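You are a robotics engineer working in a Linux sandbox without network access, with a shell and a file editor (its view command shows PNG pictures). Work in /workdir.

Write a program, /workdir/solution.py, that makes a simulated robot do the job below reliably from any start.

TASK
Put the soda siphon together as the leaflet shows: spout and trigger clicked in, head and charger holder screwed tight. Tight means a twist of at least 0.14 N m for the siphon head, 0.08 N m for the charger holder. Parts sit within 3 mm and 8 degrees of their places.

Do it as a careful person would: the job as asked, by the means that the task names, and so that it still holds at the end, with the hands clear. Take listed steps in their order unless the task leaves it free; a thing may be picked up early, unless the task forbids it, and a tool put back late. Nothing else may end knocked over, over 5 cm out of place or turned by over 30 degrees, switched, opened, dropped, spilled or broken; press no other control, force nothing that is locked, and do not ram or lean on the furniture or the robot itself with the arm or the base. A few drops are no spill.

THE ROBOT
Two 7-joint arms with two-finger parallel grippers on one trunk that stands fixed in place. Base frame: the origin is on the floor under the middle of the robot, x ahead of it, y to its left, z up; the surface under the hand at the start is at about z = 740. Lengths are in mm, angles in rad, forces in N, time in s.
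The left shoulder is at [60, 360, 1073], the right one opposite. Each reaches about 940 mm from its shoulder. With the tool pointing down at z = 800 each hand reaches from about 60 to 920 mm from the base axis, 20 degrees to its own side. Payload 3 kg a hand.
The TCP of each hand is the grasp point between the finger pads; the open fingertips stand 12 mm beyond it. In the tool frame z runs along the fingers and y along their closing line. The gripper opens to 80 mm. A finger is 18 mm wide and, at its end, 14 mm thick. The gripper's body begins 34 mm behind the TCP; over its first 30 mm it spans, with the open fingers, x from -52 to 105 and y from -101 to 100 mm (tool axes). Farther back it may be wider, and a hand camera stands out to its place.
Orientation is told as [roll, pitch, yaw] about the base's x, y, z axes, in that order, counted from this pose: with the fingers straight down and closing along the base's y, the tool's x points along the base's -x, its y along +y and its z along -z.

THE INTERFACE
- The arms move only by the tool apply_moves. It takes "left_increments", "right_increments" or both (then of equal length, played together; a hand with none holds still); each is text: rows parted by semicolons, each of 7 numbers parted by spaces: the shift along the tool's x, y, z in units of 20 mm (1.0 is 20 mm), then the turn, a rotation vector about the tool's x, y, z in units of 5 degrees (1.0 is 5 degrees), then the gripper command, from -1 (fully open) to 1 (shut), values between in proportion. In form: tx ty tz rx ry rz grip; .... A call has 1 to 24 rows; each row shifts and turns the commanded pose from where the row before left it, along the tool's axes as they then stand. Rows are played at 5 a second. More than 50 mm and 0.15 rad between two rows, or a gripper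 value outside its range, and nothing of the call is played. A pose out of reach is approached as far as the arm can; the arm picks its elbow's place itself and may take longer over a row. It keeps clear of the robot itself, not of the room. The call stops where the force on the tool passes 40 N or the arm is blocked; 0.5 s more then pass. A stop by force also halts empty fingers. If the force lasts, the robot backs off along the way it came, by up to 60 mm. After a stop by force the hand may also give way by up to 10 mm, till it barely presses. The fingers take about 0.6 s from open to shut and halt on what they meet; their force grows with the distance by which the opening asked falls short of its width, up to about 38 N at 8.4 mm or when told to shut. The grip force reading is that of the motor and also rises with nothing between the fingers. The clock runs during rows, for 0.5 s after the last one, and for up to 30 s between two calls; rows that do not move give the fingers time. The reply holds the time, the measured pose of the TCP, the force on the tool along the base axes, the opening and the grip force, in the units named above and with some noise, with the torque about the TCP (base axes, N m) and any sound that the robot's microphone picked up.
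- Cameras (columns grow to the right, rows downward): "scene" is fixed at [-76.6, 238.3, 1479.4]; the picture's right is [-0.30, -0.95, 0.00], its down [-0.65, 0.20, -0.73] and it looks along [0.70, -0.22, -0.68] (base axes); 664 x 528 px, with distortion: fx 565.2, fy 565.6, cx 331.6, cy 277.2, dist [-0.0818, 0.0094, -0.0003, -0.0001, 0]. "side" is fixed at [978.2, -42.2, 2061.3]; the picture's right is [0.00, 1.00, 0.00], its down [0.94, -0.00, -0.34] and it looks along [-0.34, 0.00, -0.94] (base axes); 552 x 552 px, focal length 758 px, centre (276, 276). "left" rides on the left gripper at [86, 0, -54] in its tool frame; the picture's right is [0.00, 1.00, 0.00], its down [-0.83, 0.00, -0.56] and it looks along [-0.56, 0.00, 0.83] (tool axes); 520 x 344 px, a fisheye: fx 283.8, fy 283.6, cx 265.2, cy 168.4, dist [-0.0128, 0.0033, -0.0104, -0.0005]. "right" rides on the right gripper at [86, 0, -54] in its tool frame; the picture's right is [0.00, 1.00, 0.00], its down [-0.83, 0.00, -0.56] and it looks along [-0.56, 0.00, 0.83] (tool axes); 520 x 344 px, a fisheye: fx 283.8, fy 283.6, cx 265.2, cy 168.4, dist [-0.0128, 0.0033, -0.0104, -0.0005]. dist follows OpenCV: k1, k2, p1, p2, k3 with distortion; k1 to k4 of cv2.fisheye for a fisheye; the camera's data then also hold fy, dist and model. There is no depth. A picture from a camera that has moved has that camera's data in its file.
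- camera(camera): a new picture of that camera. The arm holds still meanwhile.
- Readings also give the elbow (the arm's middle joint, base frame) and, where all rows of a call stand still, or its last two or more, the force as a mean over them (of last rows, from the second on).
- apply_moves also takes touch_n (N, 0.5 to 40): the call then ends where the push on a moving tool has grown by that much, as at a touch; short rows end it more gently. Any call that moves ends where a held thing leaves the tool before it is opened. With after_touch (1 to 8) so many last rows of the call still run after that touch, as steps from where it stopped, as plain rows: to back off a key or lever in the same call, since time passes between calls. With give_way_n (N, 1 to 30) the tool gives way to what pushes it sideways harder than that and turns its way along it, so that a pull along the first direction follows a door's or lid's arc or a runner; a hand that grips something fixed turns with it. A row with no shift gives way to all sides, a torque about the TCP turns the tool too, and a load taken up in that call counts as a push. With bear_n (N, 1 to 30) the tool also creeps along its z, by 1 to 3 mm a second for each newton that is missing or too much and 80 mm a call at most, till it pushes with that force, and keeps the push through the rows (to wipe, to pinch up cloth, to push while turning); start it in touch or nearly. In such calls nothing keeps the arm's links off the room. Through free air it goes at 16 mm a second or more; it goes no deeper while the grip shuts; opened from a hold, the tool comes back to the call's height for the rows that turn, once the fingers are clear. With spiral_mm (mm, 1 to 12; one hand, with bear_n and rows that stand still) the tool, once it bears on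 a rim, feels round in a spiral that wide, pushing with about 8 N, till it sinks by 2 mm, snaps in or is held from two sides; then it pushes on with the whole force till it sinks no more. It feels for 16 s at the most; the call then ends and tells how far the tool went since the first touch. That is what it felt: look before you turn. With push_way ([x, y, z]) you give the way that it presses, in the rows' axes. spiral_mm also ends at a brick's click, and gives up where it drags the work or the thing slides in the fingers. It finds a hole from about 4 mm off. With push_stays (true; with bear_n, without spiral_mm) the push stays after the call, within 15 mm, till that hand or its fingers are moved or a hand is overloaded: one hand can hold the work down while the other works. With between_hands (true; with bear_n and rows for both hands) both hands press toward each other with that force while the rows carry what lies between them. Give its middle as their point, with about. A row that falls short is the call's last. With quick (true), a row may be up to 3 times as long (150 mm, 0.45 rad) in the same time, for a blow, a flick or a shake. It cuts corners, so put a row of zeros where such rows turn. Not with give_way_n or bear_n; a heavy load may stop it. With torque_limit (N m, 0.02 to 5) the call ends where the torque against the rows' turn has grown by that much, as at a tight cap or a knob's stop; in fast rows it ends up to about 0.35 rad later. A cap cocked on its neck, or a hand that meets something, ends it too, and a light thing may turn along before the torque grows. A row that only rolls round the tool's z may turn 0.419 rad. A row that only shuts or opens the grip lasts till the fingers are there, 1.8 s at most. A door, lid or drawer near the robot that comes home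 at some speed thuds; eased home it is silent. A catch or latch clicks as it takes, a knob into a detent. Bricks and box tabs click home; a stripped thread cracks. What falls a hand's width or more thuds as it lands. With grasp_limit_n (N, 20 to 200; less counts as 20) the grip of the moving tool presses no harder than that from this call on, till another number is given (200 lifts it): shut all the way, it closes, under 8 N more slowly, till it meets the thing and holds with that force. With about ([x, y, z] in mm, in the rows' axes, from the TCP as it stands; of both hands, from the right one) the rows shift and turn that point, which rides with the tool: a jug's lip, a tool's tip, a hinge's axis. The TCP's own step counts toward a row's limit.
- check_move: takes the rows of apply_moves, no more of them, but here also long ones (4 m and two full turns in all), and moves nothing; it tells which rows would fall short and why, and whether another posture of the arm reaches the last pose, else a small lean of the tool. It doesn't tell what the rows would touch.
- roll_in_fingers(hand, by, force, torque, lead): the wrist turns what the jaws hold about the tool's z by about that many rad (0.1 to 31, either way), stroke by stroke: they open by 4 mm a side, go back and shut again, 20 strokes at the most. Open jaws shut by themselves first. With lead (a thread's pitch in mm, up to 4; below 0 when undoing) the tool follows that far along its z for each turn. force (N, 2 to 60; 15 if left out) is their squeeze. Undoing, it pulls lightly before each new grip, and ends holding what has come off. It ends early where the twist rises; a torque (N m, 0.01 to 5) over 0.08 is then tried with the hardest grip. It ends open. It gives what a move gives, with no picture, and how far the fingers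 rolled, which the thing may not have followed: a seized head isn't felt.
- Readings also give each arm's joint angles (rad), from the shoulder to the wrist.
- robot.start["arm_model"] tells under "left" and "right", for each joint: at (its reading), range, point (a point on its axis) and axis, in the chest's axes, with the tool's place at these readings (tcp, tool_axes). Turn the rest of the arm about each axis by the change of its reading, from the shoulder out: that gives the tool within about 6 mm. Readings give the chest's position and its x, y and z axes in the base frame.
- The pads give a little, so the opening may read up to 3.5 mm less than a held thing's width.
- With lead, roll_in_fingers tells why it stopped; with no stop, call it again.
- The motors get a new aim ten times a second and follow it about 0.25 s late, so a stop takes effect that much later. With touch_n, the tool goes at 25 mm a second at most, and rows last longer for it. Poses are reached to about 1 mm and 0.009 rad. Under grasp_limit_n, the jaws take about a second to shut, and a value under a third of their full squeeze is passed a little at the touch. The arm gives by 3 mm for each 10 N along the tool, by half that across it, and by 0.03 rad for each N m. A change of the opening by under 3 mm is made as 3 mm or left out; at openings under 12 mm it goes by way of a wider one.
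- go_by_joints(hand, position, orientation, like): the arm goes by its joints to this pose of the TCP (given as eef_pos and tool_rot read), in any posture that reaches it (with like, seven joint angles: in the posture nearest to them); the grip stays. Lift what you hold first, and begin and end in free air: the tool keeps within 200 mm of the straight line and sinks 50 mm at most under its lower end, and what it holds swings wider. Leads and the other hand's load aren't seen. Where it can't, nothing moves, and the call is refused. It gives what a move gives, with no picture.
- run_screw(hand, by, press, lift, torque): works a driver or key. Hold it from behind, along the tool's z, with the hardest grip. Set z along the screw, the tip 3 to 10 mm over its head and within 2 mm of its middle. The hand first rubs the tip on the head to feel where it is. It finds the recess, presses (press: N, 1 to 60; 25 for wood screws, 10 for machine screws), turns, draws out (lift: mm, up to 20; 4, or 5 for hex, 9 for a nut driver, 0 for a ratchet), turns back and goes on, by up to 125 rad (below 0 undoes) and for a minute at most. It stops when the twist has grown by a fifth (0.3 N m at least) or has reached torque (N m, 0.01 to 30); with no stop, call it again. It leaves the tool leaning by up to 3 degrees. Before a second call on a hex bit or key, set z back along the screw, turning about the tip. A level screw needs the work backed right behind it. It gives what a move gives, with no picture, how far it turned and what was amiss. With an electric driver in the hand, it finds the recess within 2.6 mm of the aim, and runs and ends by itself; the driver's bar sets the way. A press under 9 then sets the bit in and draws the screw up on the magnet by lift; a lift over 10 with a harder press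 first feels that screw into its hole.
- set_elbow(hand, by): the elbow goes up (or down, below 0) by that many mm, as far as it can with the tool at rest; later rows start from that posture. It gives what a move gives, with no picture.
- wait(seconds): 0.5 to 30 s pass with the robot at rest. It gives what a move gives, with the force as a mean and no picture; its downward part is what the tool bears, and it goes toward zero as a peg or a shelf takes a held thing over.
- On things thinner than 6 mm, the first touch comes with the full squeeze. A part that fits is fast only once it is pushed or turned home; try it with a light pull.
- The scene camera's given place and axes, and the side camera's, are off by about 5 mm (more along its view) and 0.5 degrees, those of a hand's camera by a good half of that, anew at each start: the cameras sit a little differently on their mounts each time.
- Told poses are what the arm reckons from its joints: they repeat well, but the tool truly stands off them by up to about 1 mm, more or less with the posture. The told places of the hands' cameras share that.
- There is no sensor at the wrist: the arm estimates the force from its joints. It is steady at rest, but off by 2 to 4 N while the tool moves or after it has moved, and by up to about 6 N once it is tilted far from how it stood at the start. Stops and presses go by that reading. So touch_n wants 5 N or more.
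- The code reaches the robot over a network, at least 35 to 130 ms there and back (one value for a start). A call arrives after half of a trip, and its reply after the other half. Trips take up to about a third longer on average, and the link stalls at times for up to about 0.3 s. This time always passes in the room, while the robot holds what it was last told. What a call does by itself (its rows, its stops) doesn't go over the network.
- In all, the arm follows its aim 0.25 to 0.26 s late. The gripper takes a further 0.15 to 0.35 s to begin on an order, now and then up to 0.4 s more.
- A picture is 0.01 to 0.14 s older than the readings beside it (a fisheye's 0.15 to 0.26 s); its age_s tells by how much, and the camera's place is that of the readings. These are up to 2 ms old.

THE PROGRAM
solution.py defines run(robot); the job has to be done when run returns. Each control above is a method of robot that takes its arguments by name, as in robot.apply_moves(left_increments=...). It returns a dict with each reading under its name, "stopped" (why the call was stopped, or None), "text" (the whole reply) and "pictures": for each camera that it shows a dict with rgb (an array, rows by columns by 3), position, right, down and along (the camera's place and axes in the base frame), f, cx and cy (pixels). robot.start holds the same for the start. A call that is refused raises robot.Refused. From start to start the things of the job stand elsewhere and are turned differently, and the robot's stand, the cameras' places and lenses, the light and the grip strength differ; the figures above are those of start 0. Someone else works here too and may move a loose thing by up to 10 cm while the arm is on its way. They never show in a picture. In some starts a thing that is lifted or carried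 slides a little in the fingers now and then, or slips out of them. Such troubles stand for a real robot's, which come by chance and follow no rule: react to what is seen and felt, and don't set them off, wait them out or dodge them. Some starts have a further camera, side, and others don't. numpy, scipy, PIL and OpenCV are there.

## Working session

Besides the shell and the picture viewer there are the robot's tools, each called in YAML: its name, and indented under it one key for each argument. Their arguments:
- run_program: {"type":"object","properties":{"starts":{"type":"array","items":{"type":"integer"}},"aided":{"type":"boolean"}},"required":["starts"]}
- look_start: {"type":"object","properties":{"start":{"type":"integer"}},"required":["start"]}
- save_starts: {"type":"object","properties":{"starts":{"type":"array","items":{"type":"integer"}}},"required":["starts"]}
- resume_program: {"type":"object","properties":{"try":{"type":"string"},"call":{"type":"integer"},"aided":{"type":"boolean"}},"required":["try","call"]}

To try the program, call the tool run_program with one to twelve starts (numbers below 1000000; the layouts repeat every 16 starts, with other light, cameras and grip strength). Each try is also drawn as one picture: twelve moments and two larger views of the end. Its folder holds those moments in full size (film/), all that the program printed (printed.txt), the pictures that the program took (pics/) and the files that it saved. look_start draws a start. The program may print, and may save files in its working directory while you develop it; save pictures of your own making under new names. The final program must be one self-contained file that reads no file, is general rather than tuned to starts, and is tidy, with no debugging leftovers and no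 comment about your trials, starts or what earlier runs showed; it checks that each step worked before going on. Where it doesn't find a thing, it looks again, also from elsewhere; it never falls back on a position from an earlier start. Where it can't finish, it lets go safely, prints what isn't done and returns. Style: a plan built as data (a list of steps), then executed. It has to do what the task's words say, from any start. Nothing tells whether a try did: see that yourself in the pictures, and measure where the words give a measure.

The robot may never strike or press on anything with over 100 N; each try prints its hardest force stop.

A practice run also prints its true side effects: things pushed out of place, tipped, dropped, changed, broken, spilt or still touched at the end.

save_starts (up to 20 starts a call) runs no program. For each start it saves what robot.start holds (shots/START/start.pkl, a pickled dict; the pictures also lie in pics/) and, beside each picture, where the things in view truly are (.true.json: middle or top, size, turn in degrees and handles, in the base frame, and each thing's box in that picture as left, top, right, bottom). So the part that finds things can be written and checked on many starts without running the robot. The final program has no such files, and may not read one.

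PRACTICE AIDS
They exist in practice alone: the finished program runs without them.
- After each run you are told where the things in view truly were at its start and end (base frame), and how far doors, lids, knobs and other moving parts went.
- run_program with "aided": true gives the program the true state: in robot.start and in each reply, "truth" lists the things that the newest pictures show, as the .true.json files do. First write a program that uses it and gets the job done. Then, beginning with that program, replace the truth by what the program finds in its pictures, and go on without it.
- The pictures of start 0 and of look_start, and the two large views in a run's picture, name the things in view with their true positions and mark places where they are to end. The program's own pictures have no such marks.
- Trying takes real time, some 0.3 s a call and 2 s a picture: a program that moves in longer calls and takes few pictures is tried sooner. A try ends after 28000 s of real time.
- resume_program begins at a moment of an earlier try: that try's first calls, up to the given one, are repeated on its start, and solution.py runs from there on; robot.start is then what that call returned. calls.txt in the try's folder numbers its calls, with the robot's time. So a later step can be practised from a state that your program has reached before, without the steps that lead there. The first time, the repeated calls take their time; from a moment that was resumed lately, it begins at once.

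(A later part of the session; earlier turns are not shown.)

```bash
cd /workdir && cat runs/013_start4/printed.txt | cut -c1-230 | sed 's/apply //' | grep -v "T siphon head\|T white\|T orange\|T dip\|T steel\|go_by" | awk '!(/T red trigger/ && seen[$0]++)' | head -170
```

```text
2 435  l p [389.8 -70.2 984.1] r [  -0.1    0.  -139. ] F [-1.3, 0.0, -1.4] M [0.03, -0.11, 0.08] op 0.0 14.6 q7 -1.5  
3 436 {'touch_n': 5} l p [391.3 -70.7 979.1] r [   0.     0.1 -139. ] F [-0.2, 3.3, 1.6] M [-0.31, -0.15, -0.03] op 0.0 14.4 q7 -1.5 STOP stopped in row 5 (left hand): the force on the tool changed by as much as was asked; t
4 438 {'bear_n': 8} l p [390.6 -71.  978.7] r [   0.2    0.1 -139. ] F [0.3, 3.3, 8.5] M [-0.26, -0.02, 0.05] op 0.0 14.8 q7 -1.5  
5 440 {'bear_n': 14} l p [391.1 -71.5 977.6] r [   0.2    0.2 -139.1] F [0.9, 2.9, 11.9] M [-0.06, 0.04, 0.01] op 0.0 14.9 q7 -1.5  
     | heard: snap
6 441 {'bear_n': 20} l p [391.3 -72.  977.6] r [   0.4    0.3 -139.2] F [0.1, 2.7, 18.3] M [-0.09, 0.0, -0.04] op 0.0 14.6 q7 -1.5  
7 443 {'bear_n': 26} l p [392.  -72.1 977.4] r [   0.5    0.2 -139.3] F [-0.6, 2.9, 25.2] M [-0.11, -0.11, -0.04] op 0.0 14.8 q7 -1.5  
{'stopped': None, 'clock': 442.7, 'chest position': [-0.2, 0.1, 1073.2], 'chest axes': [[1.0, 0.0, 0.0003], [0.0, 1.0, -0.0001], [-0.0003, 0.0001, 1.0]], 'heard': 'snap'}
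8 444  l p [ 390.2  -70.5 1032.9] r [   0.     0.  -139.1] F [0.2, 0.7, -0.1] M [-0.15, 0.06, -0.04] op 0.0 14.6 q7 -1.51  
9 445  l p [ 390.2  -70.6 1033. ] r [  -0.1    0.  -139. ] F [-0.1, 0.8, -0.1] M [-0.15, 0.02, -0.04] op 80.0 0.1 q7 -1.51  
     T siphon bottle [417.0, -46.0, 830.0] -83.0 0 [740.0, 920.0]
     T red trigger [377.0, -83.0, 954.0] 133.0 0 [935.0, 974.0]
routes 37 24 2.08351893845611
12 447  l p [ 390.4  -71.  1087.3] r [  -0.1    0.  -139.1] F [-0.3, 1.4, -0.1] M [-0.22, -0.03, -0.14] op 80.0 0.0 q7 -1.51  
14 452  l p [798.6 107.5 856.9] r [  0.3 -15.1  -0.1] F [-1.4, 0.0, 0.2] M [-0.01, -0.15, -0.05] op 80.0 0.1 q7 0.44  
fit charger 0.86 [ 0.14 -0.2  -0.09]
17 455  l p [798.5 107.2 856. ] r [  0.3 -15.1  -0.1] F [-1.2, 0.1, -1.5] M [0.01, -0.19, -0.02] op 40.0 0.0 q7 0.44  
18 456  l p [810.7 105.5 807.7] r [ -0.3 -14.9   0.2] F [-2.4, 1.7, 0.6] M [-0.19, -0.21, -0.03] op 40.0 0.1 q7 0.43  
19 457  l p [814.8 105.1 792.5] r [  0.1 -15.2   0. ] F [1.0, 0.6, -0.6] M [-0.16, 0.04, -0.03] op 40.0 0.1 q7 0.43  
20 458  l p [814.8 105.1 792.5] r [  0.1 -15.2   0. ] F [1.0, 0.9, 0.0] M [-0.23, -0.02, -0.11] op 17.3 23.6 q7 0.43  
21 459  l p [814.1 106.8 832.7] r [  0.1 -15.2   0. ] F [-1.1, 1.5, 0.3] M [-0.15, -0.14, -0.1] op 17.3 24.0 q7 0.43  
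bring 21 0
22 461  l p [ 814.9  107.2 1126.2] r [  0.2 -15.1   0. ] F [2.6, -1.2, -1.7] M [0.03, 0.13, 0.02] op 17.3 24.1 q7 0.36  
24 465  l p [ 417.5  -47.6 1019.6] r [ -0.1 -15.1 -49. ] F [0.5, 0.3, -0.7] M [0.0, 0.08, 0.13] op 17.3 24.4 q7 -0.01  
observer 22 0.86 [ 491.86  -90.29 1025.25] 6.794638872527197
26 471  r p [ 491.2  -89.7 1025. ] r [  0.1 -44.  149.8] F [1.6, -0.1, 3.0] M [-0.2, -0.09, 0.05] op 20.3 0.1 q7 -2.44  
     T soda charger [417.0, -47.0, 1000.0] -14.0 0 [967.0, 1032.0]
     T soda charger [417.0, -47.0, 1000.0] -14.0 0 [967.0, 1032.0]
held 0.71 200 [-1.76  0.05  0.31] [-0.1   1.9   0.03] target 0.52 [-0.91  1.01  0.13] [0.   0.   1.69]
err [-0.83  0.71  0.65] [ 0.03 -1.87  0.  ]
31 474  l p [ 416.   -45.3 1019.7] r [  0.4 -16.8 -49.2] F [-1.1, 0.8, -1.1] M [-0.09, -0.14, 0.07] op 17.3 24.1 q7 -0.0  
   settle [-1.02  0.03 -4.58]
32 475  l p [ 414.3  -45.5 1015.5] r [  0.4 -16.8 -49.1] F [-0.6, -0.2, -1.4] M [0.02, -0.19, 0.01] op 17.3 24.1 q7 0.0  
   settle [ 0.68  0.23 -0.38]
33 476  l p [ 414.7  -44.7 1015.1] r [  0.4 -16.8 -49.1] F [-1.1, 0.0, -2.0] M [-0.15, -0.15, 0.03] op 17.3 24.5 q7 -0.0  
   settle [ 0.28 -0.57  0.02]
34 476  l p [ 415.9  -45.2 1015.2] r [  0.4 -16.8 -49.1] F [0.0, -1.1, -0.8] M [0.1, -0.04, 0.07] op 17.3 23.7 q7 -0.0  
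   settle [-0.92 -0.07 -0.08]
35 477  l p [ 414.3  -45.4 1015.1] r [  0.4 -16.8 -49.1] F [-1.2, 0.6, 0.6] M [-0.01, -0.19, 0.05] op 17.3 24.0 q7 0.0  
   settle [0.68 0.13 0.02]
36 478  l p [ 415.5  -45.3 1015. ] r [  0.4 -16.8 -49.1] F [-1.3, 1.3, -0.7] M [-0.18, -0.21, -0.01] op 17.3 24.0 q7 -0.0  
37 480 {'touch_n': 5} l p [ 414.8  -45.3 1003.1] r [  0.4 -16.8 -49.1] F [0.1, 0.1, -1.1] M [-0.04, -0.07, 0.08] op 17.3 23.7 q7 0.0 STOP stopped in row 9 (left hand): the force on the tool changed by as much as was asked; t
     T soda charger [416.0, -45.0, 984.0] -14.0 2 [951.0, 1016.0]
depth [ -0.18  -0.03 -10.02]
40 482  l p [ 414.9  -45.2 1003.1] r [ -0.1 -16.9 -49. ] F [-0.2, 1.3, -2.5] M [-0.19, -0.14, 0.04] op 35.4 0.0 q7 -0.01  
41 484  l p [ 414.9  -45.4 1052.8] r [ -0.1 -16.9 -49. ] F [0.6, 1.6, -0.5] M [-0.15, 0.12, -0.12] op 35.4 0.0 q7 -0.02  
     T soda charger [416.0, -46.0, 983.0] -14.0 0 [951.0, 1016.0]
44 486  r p [ 543.6 -120.6 1025.2] r [  0.  -43.8 150.1] F [2.1, 2.8, 3.2] M [-0.38, -0.02, 0.2] op 20.3 0.1 q7 -2.48  
45 487  r p [ 543.6 -120.2 1113.4] r [  0.  -43.6 150. ] F [2.3, 1.1, 2.7] M [-0.33, 0.01, 0.3] op 20.3 0.1 q7 -2.39  
[[ -0.65  -0.37  -0.66 273.44]
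 [ -0.26   0.93  -0.27 128.58]
 [  0.71  -0.    -0.7  755.24]
 [  0.     0.     0.     1.  ]]
routes 3 0 3.58351893845611
47 491  l p [ 414.6  -45.2 1089.1] r [ -0.1 -16.9 -49. ] F [-1.1, 2.0, -0.5] M [-0.18, -0.26, -0.16] op 80.0 0.0 q7 -0.02  
49 495  l p [314.6 146.9 801.1] r [ 0.4 45.5 22. ] F [0.1, 2.0, -2.1] M [-0.24, 0.33, 0.18] op 80.0 0.1 q7 0.26  
     T soda charger [416.0, -46.0, 983.0] -14.0 0 [951.0, 1016.0]
fit holder 0.07 [ 0.57  1.11 -0.01]
52 498  l p [314.8 147.1 801.8] r [ 0.3 45.3 22. ] F [0.2, 1.8, -2.3] M [-0.26, 0.31, 0.19] op 49.9 0.0 q7 0.26  
53 499  l p [284.3 132.3 765. ] r [-0.3 45.2 20.7] F [-0.2, 2.2, -0.2] M [-0.05, 0.32, 0.18] op 49.9 0.1 q7 0.2  
54 500  l p [274.5 128.7 755.4] r [-0.2 45.1 20.7] F [-0.6, 1.1, -1.9] M [0.17, 0.24, 0.18] op 49.9 0.0 q7 0.18  
55 501  l p [274.4 128.7 755.5] r [-0.3 45.1 20.7] F [-0.5, 1.1, -2.0] M [0.17, 0.25, 0.18] op 0.0 19.3 q7 0.18  
56 502  l p [274.5 128.7 794.9] r [-0.2 45.  20.7] F [0.5, 1.3, -2.1] M [-0.07, 0.41, -0.05] op 0.0 19.0 q7 0.25  
bring 19 12
57 504  l p [ 275.1  128.  1089.4] r [ 0.2 45.  21.3] F [-0.4, 0.4, -2.6] M [-0.01, 0.21, 0.07] op 0.0 18.5 q7 0.71  
59 511  l p [ 417.1  -45.2 1083.6] r [ -0.2 -44.9 132.9] F [0.4, 0.8, -1.2] M [0.0, 0.24, -0.03] op 0.0 18.9 q7 -3.1  
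observer 4 1.02 [ 242.48  -46.29 1090.08] 7.843067062312487
61 517  r p [ 242.1  -46.9 1089.9] r [ -0.2 -43.7   0.2] F [-2.3, 0.1, -0.1] M [-0.05, -0.17, -0.09] op 20.3 0.1 q7 1.75  
     T soda charger [416.0, -46.0, 983.0] -14.0 0 [951.0, 1016.0]
     T soda charger [416.0, -46.0, 983.0] -14.0 0 [951.0, 1016.0]
held 0.34 287 [ 0.81  0.24 -1.54] [ 0.13  1.2  -0.14] target 0.52 [-0.25 -0.1  -0.22] [ 0.    0.   -1.81]
err [-2.97  1.43 -1.69] [ 0.27 -1.45  0.  ]
   settle [-2.97  1.43 -1.69]
66 520  l p [ 413.6  -45.  1082.2] r [ -0.2 -44.7 132.8] F [1.5, 3.5, 0.1] M [-0.16, 0.15, 0.22] op 0.0 18.6 q7 -3.1  
   settle [0.43 0.93 0.41]
67 521  l p [ 414.4  -43.9 1082.3] r [ -0.2 -44.7 132.8] F [1.1, 4.7, 1.7] M [-0.51, 0.03, 0.23] op 0.0 18.7 q7 -3.1  
   settle [-0.37 -0.17  0.31]
68 522  l p [ 413.6  -43.4 1082.1] r [ -0.2 -44.7 132.8] F [0.3, 4.6, 0.5] M [-0.36, 0.0, 0.1] op 0.0 19.0 q7 -3.1  
   settle [ 0.43 -0.67  0.51]
69 523  l p [ 414.4  -44.  1083.4] r [ -0.2 -44.7 132.8] F [1.6, 1.9, 0.3] M [-0.22, 0.26, 0.2] op 0.0 18.9 q7 -3.1  
   settle [-0.37 -0.07 -0.79]
70 523  l p [ 413.8  -45.  1082. ] r [ -0.2 -44.7 132.8] F [2.1, 2.3, 0.6] M [-0.18, 0.38, 0.23] op 0.0 19.1 q7 -3.1  
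     T soda charger [416.0, -46.0, 983.0] -14.0 0 [951.0, 1016.0]
     T soda charger [416.0, -46.0, 983.0] -14.0 0 [951.0, 1016.0]
held 0.32 285 [-0.02  0.11 -1.55] [ 0.08  1.14 -0.06] target 0.51 [-0.15 -0.12  0.05] [ 0.    0.   -0.07]
err [-1.36  1.97 -0.65] [ 0.36 -2.58  0.01]
75 526  l p [ 414.3  -43.6 1082.2] r [  0.7 -47.1 132.2] F [-0.2, 3.8, 0.4] M [-0.33, 0.0, 0.1] op 0.0 18.3 q7 -3.1  
   settle [ 0.15 -0.33 -0.58]
76 527  l p [ 414.4  -43.7 1082. ] r [  0.7 -47.1 132.2] F [-0.4, 2.7, 0.7] M [-0.3, 0.02, 0.11] op 0.0 18.5 q7 -3.1  
   settle [ 0.05 -0.23 -0.38]
     T soda charger [416.0, -46.0, 983.0] -14.0 0 [951.0, 1016.0]
     T soda charger [416.0, -46.0, 983.0] -14.0 0 [951.0, 1016.0]
held 0.31 289 [ 0.91  0.31 -1.1 ] [0.03 0.32 0.06] target 0.51 [ 0.6  -0.06 -0.18] [0.   0.   0.19]
err [-0.28  1.41 -0.43] [-0.24 -0.49 -0.  ]
   settle [-0.28  1.41 -5.43]
81 530  l p [ 414.2  -42.4 1076.3] r [  0.7 -47.1 132.2] F [1.5, 1.7, 0.6] M [-0.28, 0.12, 0.12] op 0.0 19.3 q7 -3.11  
   settle [-0.08 -0.09 -0.03]
82 533 {'touch_n': 5} l p [ 414.6  -42.5 1020.4] r [  0.7 -47.2 132.2] F [1.0, 2.5, -0.8] M [-0.13, 0.21, 0.23] op 0.0 18.9 q7 -3.1  
   settle [-0.4  -0.08  0.9 ]
83 534  l p [ 414.5  -42.5 1021.9] r [  0.7 -47.1 132.2] F [0.9, 1.1, -1.1] M [-0.07, 0.19, 0.04] op 0.0 18.9 q7 -3.1  
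   settle [-0.38  0.01 -0.61]
84 536 {'touch_n': 5} l p [ 414.6  -42.7 1014.6] r [  0.7 -47.1 132.2] F [0.3, 3.9, -0.3] M [-0.25, 0.13, 0.22] op 0.0 18.7 q7 -3.1 STOP stopped in row 6 (left hand): the force on the tool changed by as much as was asked; th
     T soda charger [420.0, -53.0, 983.0] -15.0 15 [948.0, 1018.0]
depth [ 0.48 -0.21 51.31]
87 538  l p [ 414.4  -42.9 1014.7] r [  0.1 -47.2 132.6] F [0.9, 2.5, 0.9] M [-0.25, 0.06, 0.21] op 49.6 0.1 q7 -3.1  
88 539  l p [ 439.1  -69.3 1049. ] r [  0.1 -47.1 132.6] F [-0.1, 2.0, -0.6] M [-0.16, 0.15, -0.08] op 49.6 0.1 q7 -3.09  
     T soda charger [416.0, -46.0, 983.0] -16.0 0 [951.0, 1016.0]
     T soda charger [416.0, -46.0, 983.0] -16.0 0 [951.0, 1016.0]
93 542  r p [ 182.5  -46.6 1090.5] r [ -0.1 -44.    0.2] F [1.0, 1.1, -2.0] M [-0.02, -0.09, -0.04] op 20.3 0.1 q7 1.81  
94 543  l p [ 439.6  -69.5 1118.9] r [  0.1 -46.9 132.7] F [1.1, 1.5, -0.8] M [-0.08, 0.2, 0.06] op 49.6 0.0 q7 -3.08  
96 551  l p [ 416.7  -46.  1017.7] r [ 0.1 -0.3 30. ] F [-2.0, 0.8, -0.7] M [0.04, -0.25, 0.01] op 49.6 0.2 q7 1.38  
97 552  l p [ 416.5  -45.9 1017.7] r [ 0.1 -0.3 30. ] F [-1.9, 1.1, -0.4] M [0.01, -0.25, 0.02] op 16.3 24.5 q7 1.38  
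   T holder [297.0, 56.0, 755.0] -115.0 90 [735.0, 775.0] bottle [417.0, -46.0, 830.0] -83.0 0 rel 328.0
99 554 {'bear_n': 18, 'torque_limit': 0.2} l p [ 417.4  -47.4 1016.1] r [  0.2  -0.2 -26.7] F [-0.6, 0.1, 2.2] M [0.08, -0.03, -0.06] op 16.3 23.7 q7 0.39 STOP stopped in row 3 (left hand): the torque grew by the amount aske
   T holder [297.0, 56.0, 755.0] -115.0 90 [735.0, 775.0] bottle [417.0, -46.0, 830.0] -83.0 0 rel 328.0
101 556 {'bear_n': 22} l p [ 419.4  -48.8 1015.5] r [ -0.1  -1.1 -32.5] F [0.3, 1.8, 20.2] M [-0.12, 0.07, 0.07] op 16.5 24.0 q7 0.29  
   T holder [297.0, 56.0, 755.0] -115.0 90 [735.0, 775.0] bottle [417.0, -46.0, 830.0] -83.0 0 rel 328.0
103 557 {'bear_n': 22} l p [ 419.5  -48.6 1010.8] r [  0.1  -0.9 -38.8] F [-0.7, 1.6, 13.6] M [-0.18, -0.06, 0.21] op 16.6 23.7 q7 0.18  
   T holder [297.0, 56.0, 755.0] -115.0 90 [735.0, 775.0] bottle [417.0, -46.0, 830.0] -83.0 0 rel 328.0
105 558 {'bear_n': 22} l p [ 419.7  -49.  1007. ] r [  0.2  -0.9 -44.5] F [-1.2, 2.7, 16.5] M [-0.14, -0.15, 0.11] op 16.8 23.7 q7 0.08  
   T holder [297.0, 56.0, 755.0] -115.0 90 [735.0, 775.0] bottle [417.0, -46.0, 830.0] -83.0 0 rel 328.0
107 561  l p [ 419.8  -48.8 1007.3] r [  0.1  -0.9 -44.5] F [-0.6, 2.5, -1.4] M [-0.23, -0.02, 0.2] op 60.3 0.2 q7 0.08  
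108 562  l p [ 418.4  -48.4 1077.6] r [  0.   -0.4 -44.5] F [-0.5, 3.5, -0.7] M [-0.28, -0.01, 0.01] op 60.3 0.1 q7 0.07  
     T soda charger [417.0, -46.0, 983.0] -90.0 0 [951.0, 1016.0]
     T soda charger [417.0, -46.0, 983.0] -90.0 0 [951.0, 1016.0]
```

```bash
cd /workdir && ls && wc -l src/*.py *.py
```

```text
build.py
cal0.py
crop.py
dev.py
dims.py
dims2.py
e1.py
e2.py
exp.py
fing.py
grid.py
lib0.py
lib1.py
lib2.py
lib3.py
mont.py
par.pkl
pics
po.pkl
ray.py
runs
s4.py
shapes0.py
shots
solution.py
src
start0
t1.py
t2.py
t3.py
v
   148 src/a_geometry.py
    97 src/b_shapes.py
    37 src/b_things.py
   122 src/c_arm.py
    92 src/d_body.py
   212 src/e_vision.py
   150 src/g_pilot.py
     7 build.py
    58 cal0.py
    12 crop.py
    38 dev.py
    39 dims.py
    33 dims2.py
    39 e1.py
    42 e2.py
    42 exp.py
    35 fing.py
    18 grid.py
    47 lib0.py
    57 lib1.py
    46 lib2.py
    15 lib3.py
    12 mont.py
    36 ray.py
     5 s4.py
    53 shapes0.py
  1065 solution.py
    33 t1.py
    28 t2.py
    57 t3.py
  2675 total
```

```bash
cd /workdir && cat src/a_geometry.py src/b_shapes.py src/b_things.py
```

```text
"""Puts the soda siphon together with two arms and their hand cameras."""

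import itertools
from dataclasses import dataclass, field
from functools import cached_property

import cv2
import numpy as np
from scipy import ndimage, sparse
from scipy.optimize import least_squares
from scipy.spatial import cKDTree
from scipy.spatial.transform import Rotation

# ---------------------------------------------------------------- geometry
# A pose is a 4 x 4 matrix; lengths are in mm.

X, Y, Z = np.eye(3)
HANDS = ("left", "right")
OTHER = {"left": "right", "right": "left"}
TOOL_DOWN = np.diag([-1.0, 1.0, -1.0])


class Trouble(Exception):
    """A step did not work; it may be tried again."""


def norm(v):
    return np.linalg.norm(v, axis=-1)


def unit(v):
    v = np.asarray(v, float)
    return v / np.maximum(norm(v), 1e-12)[..., None]


def pose(position=(0, 0, 0), axes=np.eye(3)):
    out = np.eye(4)
    out[:3, :3], out[:3, 3] = axes, position
    return out


def shift(x=0.0, y=0.0, z=0.0):
    return pose((x, y, z))


def turn(axis, degrees):
    return pose(axes=Rotation.from_rotvec(unit(axis) * np.radians(degrees)).as_matrix())


def nudge(six):
    """The pose of a shift and a rotation vector."""
    return pose(six[:3], Rotation.from_rotvec(six[3:]).as_matrix())


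def inverse(frame):
    return pose(-frame[:3, :3].T @ frame[:3, 3], frame[:3, :3].T)


def carry(frame, points):
    return np.asarray(points, float) @ frame[:3, :3].T + frame[:3, 3]


def axes_zy(z, y):
    z = unit(z)
    y = unit(y - z * np.dot(y, z))
    return np.column_stack([np.cross(y, z), y, z])


def heading(degrees):
    return np.array([np.cos(np.radians(degrees)), np.sin(np.radians(degrees)), 0.0])


def bearing(v):
    return np.degrees(np.arctan2(v[1], v[0]))


def angle_between(a, b):
    return np.degrees(np.arccos(np.clip(np.dot(unit(a), unit(b)), -1, 1)))


def rotation_between(a, b):
    """The rotation vector that takes pose a to pose b, in a's axes."""
    return Rotation.from_matrix(a[:3, :3].T @ b[:3, :3]).as_rotvec()


def between(a, b, step, angle):
    """Evenly spaced poses from a (left out) to b."""
    spin, way = rotation_between(a, b), b[:3, 3] - a[:3, 3]
    count = int(max(1, np.ceil(norm(way) / step), np.ceil(norm(spin) / angle)))
    return [pose(a[:3, 3] + way * s, a[:3, :3] @ Rotation.from_rotvec(spin * s).as_matrix())
            for s in np.arange(1, count + 1) / count]


def lattice(low, high, step):
    lines = [np.linspace(a, b, int(np.ceil((b - a) / step)) + 1) for a, b in zip(low, high)]
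    return np.stack(np.meshgrid(*lines, indexing="ij"), -1).reshape(-1, len(lines))


@dataclass
class Solid:
    """A box, or a cylinder along z, about the origin of its frame."""
    frame: np.ndarray
    half: tuple
    round: bool = False

    def distance(self, points):
        local = np.abs((points - self.frame[:3, 3]) @ self.frame[:3, :3])
        if self.round:
            over = np.stack([norm(local[..., :2]) - self.half[0], local[..., 2] - self.half[2]], -1)
        else:
            over = local - self.half
        return norm(np.maximum(over, 0)) + np.minimum(over.max(-1), 0)

    def hides(self, points, eye, shrink=0.5):
        """Whether it stands between each point and the eye."""
        start = (points - self.frame[:3, 3]) @ self.frame[:3, :3]
        way = (eye - points) @ self.frame[:3, :3]
        way = np.where(np.abs(way) < 1e-9, 1e-9, way)
        half = np.maximum(np.array(self.half) - shrink, 0.01)
        a, b = (-half - start) / way, (half - start) / way
        enter, leave = np.minimum(a, b).max(1), np.maximum(a, b).min(1)
        if self.round:
            square = np.sum(way[:, :2] ** 2, 1)
            middle = -np.sum(start[:, :2] * way[:, :2], 1) / square
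            spread = np.sqrt(np.maximum(middle ** 2 - (np.sum(start[:, :2] ** 2, 1) - half[0] ** 2) / square, 0))
            enter, leave = np.maximum(enter, middle - spread), np.minimum(leave, middle + spread)
        return (leave > np.maximum(enter, 0)) & (enter < 1)

    def moved(self, frame):
        return Solid(frame @ self.frame, self.half, self.round)

    def balls(self, radius):
        """Balls (x, y, z, r) that fill it."""
        radius = min(radius, *self.half)
        inner = np.array(self.half) - radius
        points = lattice(-inner, inner, radius * 1.3)
        if self.round:
            points[:, :2] *= (inner[0] / np.maximum(norm(points[:, :2]), max(inner[0], 1e-9)))[:, None]
        return np.column_stack([carry(self.frame, points), np.full(len(points), radius)])


def box(low, high, frame=np.eye(4)):
    low, high = np.array(low, float), np.array(high, float)
    return Solid(frame @ pose((low + high) / 2), tuple((high - low) / 2))


def cylinder(radius, bottom, top, frame=np.eye(4)):
    return Solid(frame @ shift(z=(bottom + top) / 2), (radius, radius, (top - bottom) / 2), True)


# ---------------------------------------------------------------- shapes and the edges that they show

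def spaced(length, spacing):
    count = max(1, int(round(length / spacing)))
    return (np.arange(count) + 0.5) / count


class Shape:
    """A rigid body of blocks and turned pieces."""

    def __init__(self, spacing=2.0):
        self.spacing = spacing
        self.hull = []
        self.core = []
        self.creases = np.zeros((0, 4, 3))
        self.flanks = np.zeros((0, 9))

    def crease(self, frame, points, *directions):
        """Adds edge points, with the edge's direction and the normals of the faces on both sides."""
        rows = [carry(frame, points)] + [np.broadcast_to(d, np.shape(points)) @ frame[:3, :3].T for d in directions]
        self.creases = np.concatenate([self.creases, np.stack(rows, 1)])

    def block(self, low, high, frame=np.eye(4), solid=True):
        corners, axes = np.array([low, high], float), np.eye(3)
        for along, i, j in itertools.product(range(3), (0, 1), (0, 1)):
            length = high[along] - low[along]
            u, v = (along + 1) % 3, (along + 2) % 3
            if length > 0 and all(k or high[w] > low[w] for k, w in ((i, u), (j, v))):
                points = (np.outer(low[along] + length * spaced(length, self.spacing), axes[along])
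                          + corners[i, u] * axes[u] + corners[j, v] * axes[v])
                faces = (axes[u] * (2 * i - 1), axes[v] * (2 * j - 1)) if solid else (Z, Z)
                self.crease(frame, points, axes[along], *faces)
        if solid:
            self.hull.append(box(low, high, frame))
            self.core.append(self.hull[-1])
        return self

    def slot(self, middle, size):
        """The rim of a square hole in a top face."""
        half = np.array([size[0], size[1], 0]) / 2
        return self.block(middle - half, middle + half, solid=False)

    def ring(self, radius, z, frame=np.eye(4), faces=((0, 1), (0, 1))):
        angles = 2 * np.pi * spaced(2 * np.pi * radius, self.spacing)
        out = np.column_stack([np.cos(angles), np.sin(angles), 0 * angles])
        self.crease(frame, radius * out + z * Z, np.cross(Z, out), *[r * out + up * Z for r, up in faces])
        return self

    def turned(self, profile, frame=np.eye(4)):
        """A piece turned about z; its profile (radius, z) runs round the outside from bottom to top."""
        profile = np.array(profile, float)
        normals = unit(np.diff(profile, axis=0)[:, ::-1] * [1, -1])
        for corner, before, after in zip(profile[1:], normals, normals[1:]):
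            self.ring(*corner, frame, (before, after))
        for a, b, normal in zip(profile, profile[1:], normals):
            if b[1] > a[1]:
                self.hull.append(cylinder(max(a[0], b[0]), a[1], b[1], frame))
                self.core.append(cylinder(min(a[0], b[0]), a[1], b[1], frame))
                rows = [np.r_[carry(frame, z * Z), frame[:3, 2], r, normal]
                        for r, z in a + np.outer(spaced(norm(b - a), self.spacing), b - a)]
                self.flanks = np.vstack([self.flanks, rows])
        return self

    def edges(self, eye):
        """The edges seen from a point in the shape's frame: points, directions, and which are outlines."""
        points, along, one, other = self.creases.transpose(1, 0, 2)
        sight = unit(eye - points)
        facing = np.stack([np.sum(one * sight, 1), np.sum(other * sight, 1)])
        agree = np.sum(one * other, 1)
        outline = (facing.max(0) > 0) & (facing.min(0) <= 0)
        seen = outline | ((facing.min(0) > 0.15) & ((agree < 0.8) | (agree > 0.9999)))
        found = [(points[seen], along[seen], outline[seen])]
        centre, axis, (radius, out, up) = self.flanks[:, :3], self.flanks[:, 3:6], self.flanks[:, 6:].T
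        height = np.sum((eye - centre) * axis, 1)
        flat = eye - centre - height[:, None] * axis
        cosine = (radius - up * height / out) / np.maximum(norm(flat), 1e-6)
        seen = np.abs(cosine) < 0.98
        for side in (-1, 1):
            sine = side * np.sqrt(np.maximum(1 - cosine ** 2, 0))
            spoke = cosine[:, None] * unit(flat) + sine[:, None] * np.cross(axis, unit(flat))
            found.append(((centre + radius[:, None] * spoke)[seen], (out[:, None] * axis - up[:, None] * spoke)[seen],
                          seen[seen]))
        points, along, outline = (np.concatenate(column) for column in zip(*found))
        seen = np.ones(len(points), bool)
        for solid in self.core:
            seen &= ~solid.hides(points, eye)
        return points[seen], along[seen], outline[seen]

    @cached_property
    def balls(self):
        return np.vstack([solid.balls(8) for solid in self.hull])

    @cached_property
    def middle(self):
        return (self.creases[:, 0].min(0) + self.creases[:, 0].max(0)) / 2


# ---------------------------------------------------------------- the things of the job
# Each shape has z up as it sits in the finished siphon; spout and trigger point along their y.

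NECK_TOP = 180.0
WING_TOP = 42.0
BOSS_TOP = 56.0
TENON = 12.0
PLATE_TOP = 8.0
SOCKETS = {"spout": shift(0, 33, WING_TOP), "trigger": shift(0, -35, WING_TOP) @ turn(Z, 180)}
TUBE_HOLE = shift(55, 45, PLATE_TOP)
SPOUT_PIPE = shift(0, 7, 11) @ turn(X, -90)
SPOUT_END = SPOUT_PIPE @ shift(z=24.5) @ turn(X, -47)
LEVER = shift(0, 7, 13.3) @ turn(X, 15)
DOME = [(8.9 * np.cos(a), 56.3 + 8.7 * np.sin(a)) for a in np.radians([0, 18, 36, 54, 72])]

SHAPES = {
    "bottle": Shape(3).turned([(0, 0), (44.7, 0), (44.7, 125.4), (38, 144), (29.1, 154.8), (19.6, 164.2),
                               (19.6, NECK_TOP), (15.7, NECK_TOP), (15.7, 168)]),
    "block": (Shape(4).block((-80, -70, 0), (80, 70, PLATE_TOP)).block((-80, 20, PLATE_TOP), (80, 70, 40))
              .block((-46, -56, PLATE_TOP), (-24, -34, 22)).block((25, -58, PLATE_TOP), (45, -32, 22))
              .ring(10.5, 40, shift(0, 45)).ring(9.4, 40, shift(-55, 45))),
    "sleeve": Shape(1.5).turned([(0, 0), (9.9, 0), (9.9, 60), (15, 60), (15, 63), (6.3, 63), (6.3, 50)]),
    "seal": Shape(1.5).turned([(0, 0), (14.9, 0), (14.9, 9), (5.8, 9), (5.8, 0)]),
    "tube": Shape(2).turned([(0, 0), (4.5, 0), (4.5, 168.5), (8.9, 168.5), (8.9, 182), (0, 182)]),
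    "head": (Shape(1.5).turned([(0, 0), (24.4, 0), (24.9, 40), (10.7, 42.5), (10.7, BOSS_TOP), (6.4, BOSS_TOP),
                                (4.7, 54)])
             .block((-8.2, 24.5, 22.4), (8.2, 41.2, WING_TOP)).slot(SOCKETS["spout"][:3, 3], (8.7, 8.7))
             .block((-6.7, -45.2, 22.4), (6.7, -24.5, WING_TOP)).slot(SOCKETS["trigger"][:3, 3], (5.6, 12.7))),
    "spout": (Shape(1.2).block((-6.6, -6.6, 0), (6.6, 6.6, 16.6)).block((-3.8, -3.8, -11.8), (3.8, 3.8, 0))
              .turned([(3.5, 0), (3.5, 24.5)], SPOUT_PIPE).turned([(3.5, 0), (3.5, 16), (0, 16)], SPOUT_END)),
    "trigger": (Shape(1.2).block((-6.5, -7.3, 0), (6.5, 7.3, 16.9)).block((-2.4, -5.8, -TENON), (2.4, 5.8, 0))
                .block((-7.2, 0, -2.3), (7.2, 39.1, 2.3), LEVER)),
    "charger": Shape(1.5).turned([(0, 0), (4.2, 0), (4.2, 10.2), (8.9, 20.2)] + DOME + [(0, 65)]),
    "holder": Shape(2).turned([(11.3, 10), (11.3, 0), (14.8, 0), (14.8, 70.3), (11.3, 75), (0, 75)]),
}
```

```bash
cd /workdir && cat src/c_arm.py src/d_body.py
```

```text
# ---------------------------------------------------------------- the arms' shape and reach

FINGERTIP = 12.0
HAND_BODY = [box((-22, -103, -116), (22, 103, -35)), box((-53, -19, -92), (-20, 19, -50)),
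             box((68, -17, -90), (108, 17, -50)), box((20, -12, -108), (75, 12, -70)),
             cylinder(34, -120, -92)]
HAND_BALLS = np.vstack([solid.balls(11) for solid in HAND_BODY])
FINGER = [box((-9, 0, -9), (9, 14, FINGERTIP)), box((-10, 6, -22), (10, 21, -9)), box((-11, 12, -37), (11, 27, -20))]
FINGER_BALLS = np.vstack([solid.balls(radius) for solid, radius in zip(FINGER, (2.5, 4, 5))])


def finger_solids(opening):
    return [solid.moved(turn(Z, side) @ shift(y=opening / 2)) for side in (0, 180) for solid in FINGER]


def finger_balls(opening):
    one = FINGER_BALLS + [0, opening / 2, 0, 0]
    return np.vstack([one, one * [1, -1, 1, 1]])


def carry_balls(frames, balls):
    """Balls riding on each of several frames."""
    frames = np.asarray(frames)
    centres = balls[:, :3] @ frames[:, :3, :3].transpose(0, 2, 1) + frames[:, None, :3, 3]
    return np.concatenate([centres, np.broadcast_to(balls[:, 3:], centres.shape[:2] + (1,))], -1)


class Arm:
    """Kinematics of one arm, for many postures at once."""

    def __init__(self, model, chest):
        self.at = np.array(model["at"])
        self.low, self.high = np.array(model["range"]).T
        self.points = carry(chest, model["point"])
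        self.axes = unit(np.array(model["axis"]) @ chest[:3, :3].T)
        tool_axes = np.array(model["tool_axes"]).T
        self.tool = chest @ pose(model["tcp"], axes_zy(tool_axes[:, 2], tool_axes[:, 1]))
        self.shoulder = self.points[0]
        self.cross = np.array([np.cross(axis, np.eye(3)).T for axis in self.axes])
        self.link_balls = self.shape()

    def shape(self):
        """Balls round the links, by the joint that carries them."""
        def rod(a, b, radius):
            count = int(norm(b - a) // 45) + 2
            return np.column_stack([np.linspace(a, b, count), np.full(count, radius)])

        point, axis = self.points, self.axes
        forearm = axis[4] * np.sign(np.dot(axis[4], point[4] - point[3]))
        wrist, back = point[4], -self.tool[:3, 2]
        flange = self.tool[:3, 3] + 160 * back
        knob = carry(self.tool, [(x, y, -142) for x in (-42, 42) for y in (-42, 42)])
        return {2: np.vstack([rod(point[1], point[2], 68),
                              rod(point[3] - 55 * axis[3], point[3] + 55 * axis[3], 64)]),
                4: np.vstack([rod(wrist - 384 * forearm, wrist - 60 * forearm, 60)]
                             + [rod(wrist + s * 80 * axis[5] - 170 * forearm, wrist + s * 80 * axis[5], 48)
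                                for s in (-1, 1)]),
                5: np.vstack([rod(wrist, flange + 47 * back, 56), rod(flange, flange + 90 * back, 48)]),
                6: np.column_stack([knob, np.full(4, 30)])}

    def chain(self, joints):
        """How each link has moved from the model's posture."""
        moved, links = np.tile(np.eye(4), (len(joints), 1, 1)), []
        for angle, cross, point in zip((joints - self.at).T, self.cross, self.points):
            step = np.tile(np.eye(4), (len(joints), 1, 1))
            step[:, :3, :3] += np.sin(angle)[:, None, None] * cross + (1 - np.cos(angle))[:, None, None] * (cross @ cross)
            step[:, :3, 3] = point - step[:, :3, :3] @ point
            moved = moved @ step
            links.append(moved)
        return links

    def tools(self, joints):
        return self.chain(np.atleast_2d(joints))[-1] @ self.tool

    def balls(self, joints):
        links = self.chain(np.atleast_2d(joints))
        return np.concatenate([carry_balls(links[j], balls) for j, balls in self.link_balls.items()], 1)

    def margin(self, joints):
        """How far the postures are from the joints' ends and from a stretched elbow, in rad."""
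        room = np.minimum(joints - self.low, self.high - joints)
        room[..., 3] = np.minimum(room[..., 3], joints[..., 3] - 0.52)
        return room.min(-1)

    def elbow_up(self, targets):
        """A rough posture for each target, with the elbow up."""
        joints = np.tile([0.0, 0.3, 0.0, 1.6, 0.0, 1.3, 0.0], (len(targets), 1))
        way = targets[:, :3, 3] - 207 * targets[:, :3, 2] - self.shoulder
        joints[:, 0] = np.arctan2(way[:, 1], way[:, 0]) * np.sign(self.axes[0, 2])
        links = self.chain(joints)
        have = links[6] @ self.tool
        roll = np.arctan2(np.sum(targets[:, :3, 0] * have[:, :3, 1], -1), np.sum(targets[:, :3, 0] * have[:, :3, 0], -1))
        middle = (self.low[6] + self.high[6]) / 2
        roll *= np.sign(np.dot(self.axes[6], self.tool[:3, 2]))
        joints[:, 6] = (roll - middle + np.pi) % (2 * np.pi) - np.pi + middle
        return np.clip(joints, self.low + 0.05, self.high - 0.05)

    def solve(self, targets, seeds=None, rounds=40):
        """Postures for the targets, and which of them are reached."""
        targets = np.asarray(targets)
        joints = self.elbow_up(targets) if seeds is None else np.array(np.broadcast_to(seeds, (len(targets), 7)))
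        low, high = self.low + 0.03, self.high - 0.03
        low[3] = 0.5
        for index in range(rounds + 1):
            links = np.stack(self.chain(joints), 1)
            have = links[:, 6] @ self.tool
            spin = Rotation.from_matrix(targets[:, :3, :3] @ have[:, :3, :3].transpose(0, 2, 1)).as_rotvec()
            error = np.hstack([(targets[:, :3, 3] - have[:, :3, 3]) / 300, spin])
            if index == rounds or (index > 5 and np.abs(error).max() < 1e-4):
                break
            axes = np.einsum("njab,jb->nja", links[:, :, :3, :3], self.axes)
            points = np.einsum("njab,jb->nja", links[:, :, :3, :3], self.points) + links[:, :, :3, 3]
            jacobian = np.concatenate([np.cross(axes, have[:, None, :3, 3] - points) / 300, axes], 2)
            solver = jacobian @ np.linalg.inv(jacobian.transpose(0, 2, 1) @ jacobian + 2e-3 * np.eye(6))
            wish = np.maximum(low + 0.3 - joints, 0) - np.maximum(joints - high + 0.3, 0)
            wish[:, 2] -= 0.3 * joints[:, 2]
            wish *= seeds is None and index < rounds - 12
            step = wish + np.einsum("njk,nk->nj", solver, error - np.einsum("njk,nj->nk", jacobian, wish))
            joints = np.clip(joints + step / np.maximum(1, np.abs(step).max(1, keepdims=True) / 0.35), low, high)
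        return joints, (norm(error[:, :3]) < 1 / 300) & (norm(error[:, 3:]) < 0.005)


# ---------------------------------------------------------------- the robot's controls

CAMERA_MOUNT = pose((86.3, 0, -54.3), np.column_stack([Y, unit((-0.827, 0, -0.562)), unit((-0.562, 0, 0.827))]))
WIDEST = 80.0
MOST_ROWS = 24


def camera_at(position, target, down):
    """The tool's pose that puts its camera at a position, looking at a target."""
    along = unit(np.subtract(target, position))
    return pose(position, axes_zy(along, down)) @ inverse(CAMERA_MOUNT)


class Body:
    """The robot's controls in terms of poses, with its newest readings."""

    def __init__(self, robot):
        self.robot = robot
        self.readings = dict(robot.start)
        chest = pose(robot.start["chest position"], np.array(robot.start["chest axes"]).T)
        self.arms = {hand: Arm(robot.start["arm_model"][hand], chest) for hand in HANDS}
        self.asked = dict.fromkeys(HANDS, WIDEST)
        self.mounts = dict.fromkeys(HANDS, CAMERA_MOUNT)
        self.offsets = dict.fromkeys(HANDS, np.zeros(3))
        self.errors = dict.fromkeys(HANDS, (np.zeros(3), np.eye(3)))

    def call(self, control, **arguments):
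        try:
            reply = getattr(self.robot, control)(**arguments)
        except self.robot.Refused as refusal:
            raise Trouble(f"{control} was refused: {refusal}") from refusal
        self.readings.update(reply)
        return reply

    def told(self, hand):
        axes = Rotation.from_euler("xyz", self.readings[f"{hand}_tool_rot"]).as_matrix()
        return pose(self.readings[f"{hand}_eef_pos"], axes @ TOOL_DOWN)

    def tool(self, hand):
        told, (way, spin) = self.told(hand), self.errors[hand]
        return pose(told[:3, 3] + way + self.offsets[hand], spin @ told[:3, :3])

    def look(self, hand):
        """Takes a picture; the camera's place also tells the tool's pose more finely than the readings."""
        self.call("wait", seconds=0.5)
        picture = self.call("camera", camera=hand)["pictures"][hand]
        tool = pose(picture["position"], axes_zy(picture["along"], picture["down"])) @ inverse(CAMERA_MOUNT)
        told = self.told(hand)
        self.errors[hand] = (tool[:3, 3] - told[:3, 3], tool[:3, :3] @ told[:3, :3].T)
        return View(picture, hand, self.tool(hand), self.opening(hand), self.mounts[hand])

    def joints(self, hand):
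        return np.array(self.readings[f"{hand}_joint angles"], float)

    def opening(self, hand):
        return self.readings[f"{hand}_opening"]

    def force(self, hand):
        return np.array(self.readings[f"{hand}_ft_force"], float)

    def play(self, hand, steps, **options):
        """Plays steps (poses, each in the frame of the one before); tells why they stopped."""
        grip = 1 - 2 * self.asked[hand] / WIDEST
        rows = [np.r_[step[:3, 3] / 20, np.degrees(rotation_between(np.eye(4), step)) / 5, grip] for step in steps]
        for first in range(0, len(rows), MOST_ROWS):
            text = "; ".join(" ".join(f"{value:.4f}" for value in row) for row in rows[first:first + MOST_ROWS])
            stopped = self.call("apply_moves", **{f"{hand}_increments": text}, **options)["stopped"]
            if stopped:
                return stopped
        return None

    def follow(self, hand, targets, step=40.0, angle=0.14, **options):
        """Goes in straight lines through the targets."""
        path = [self.tool(hand)]
        for target in targets:
            path += between(path[-1], target, step, angle)
        return self.play(hand, [inverse(a) @ b for a, b in zip(path, path[1:])], **options)

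    def rest(self, hand, rows=1, **options):
        return self.play(hand, [np.eye(4)] * rows, **options)

    def jaws(self, hand, opening, **options):
        self.asked[hand] = float(np.clip(opening, 0, WIDEST))
        return self.rest(hand, **options)

    def swing(self, hand, target, joints):
        """Goes to the target by the joints."""
        angles = Rotation.from_matrix(target[:3, :3] @ TOOL_DOWN).as_euler("xyz")
        return self.call("go_by_joints", hand=hand, position=(target[:3, 3] - self.offsets[hand]).tolist(),
                         orientation=angles.tolist(), like=np.asarray(joints).tolist())["stopped"]
```

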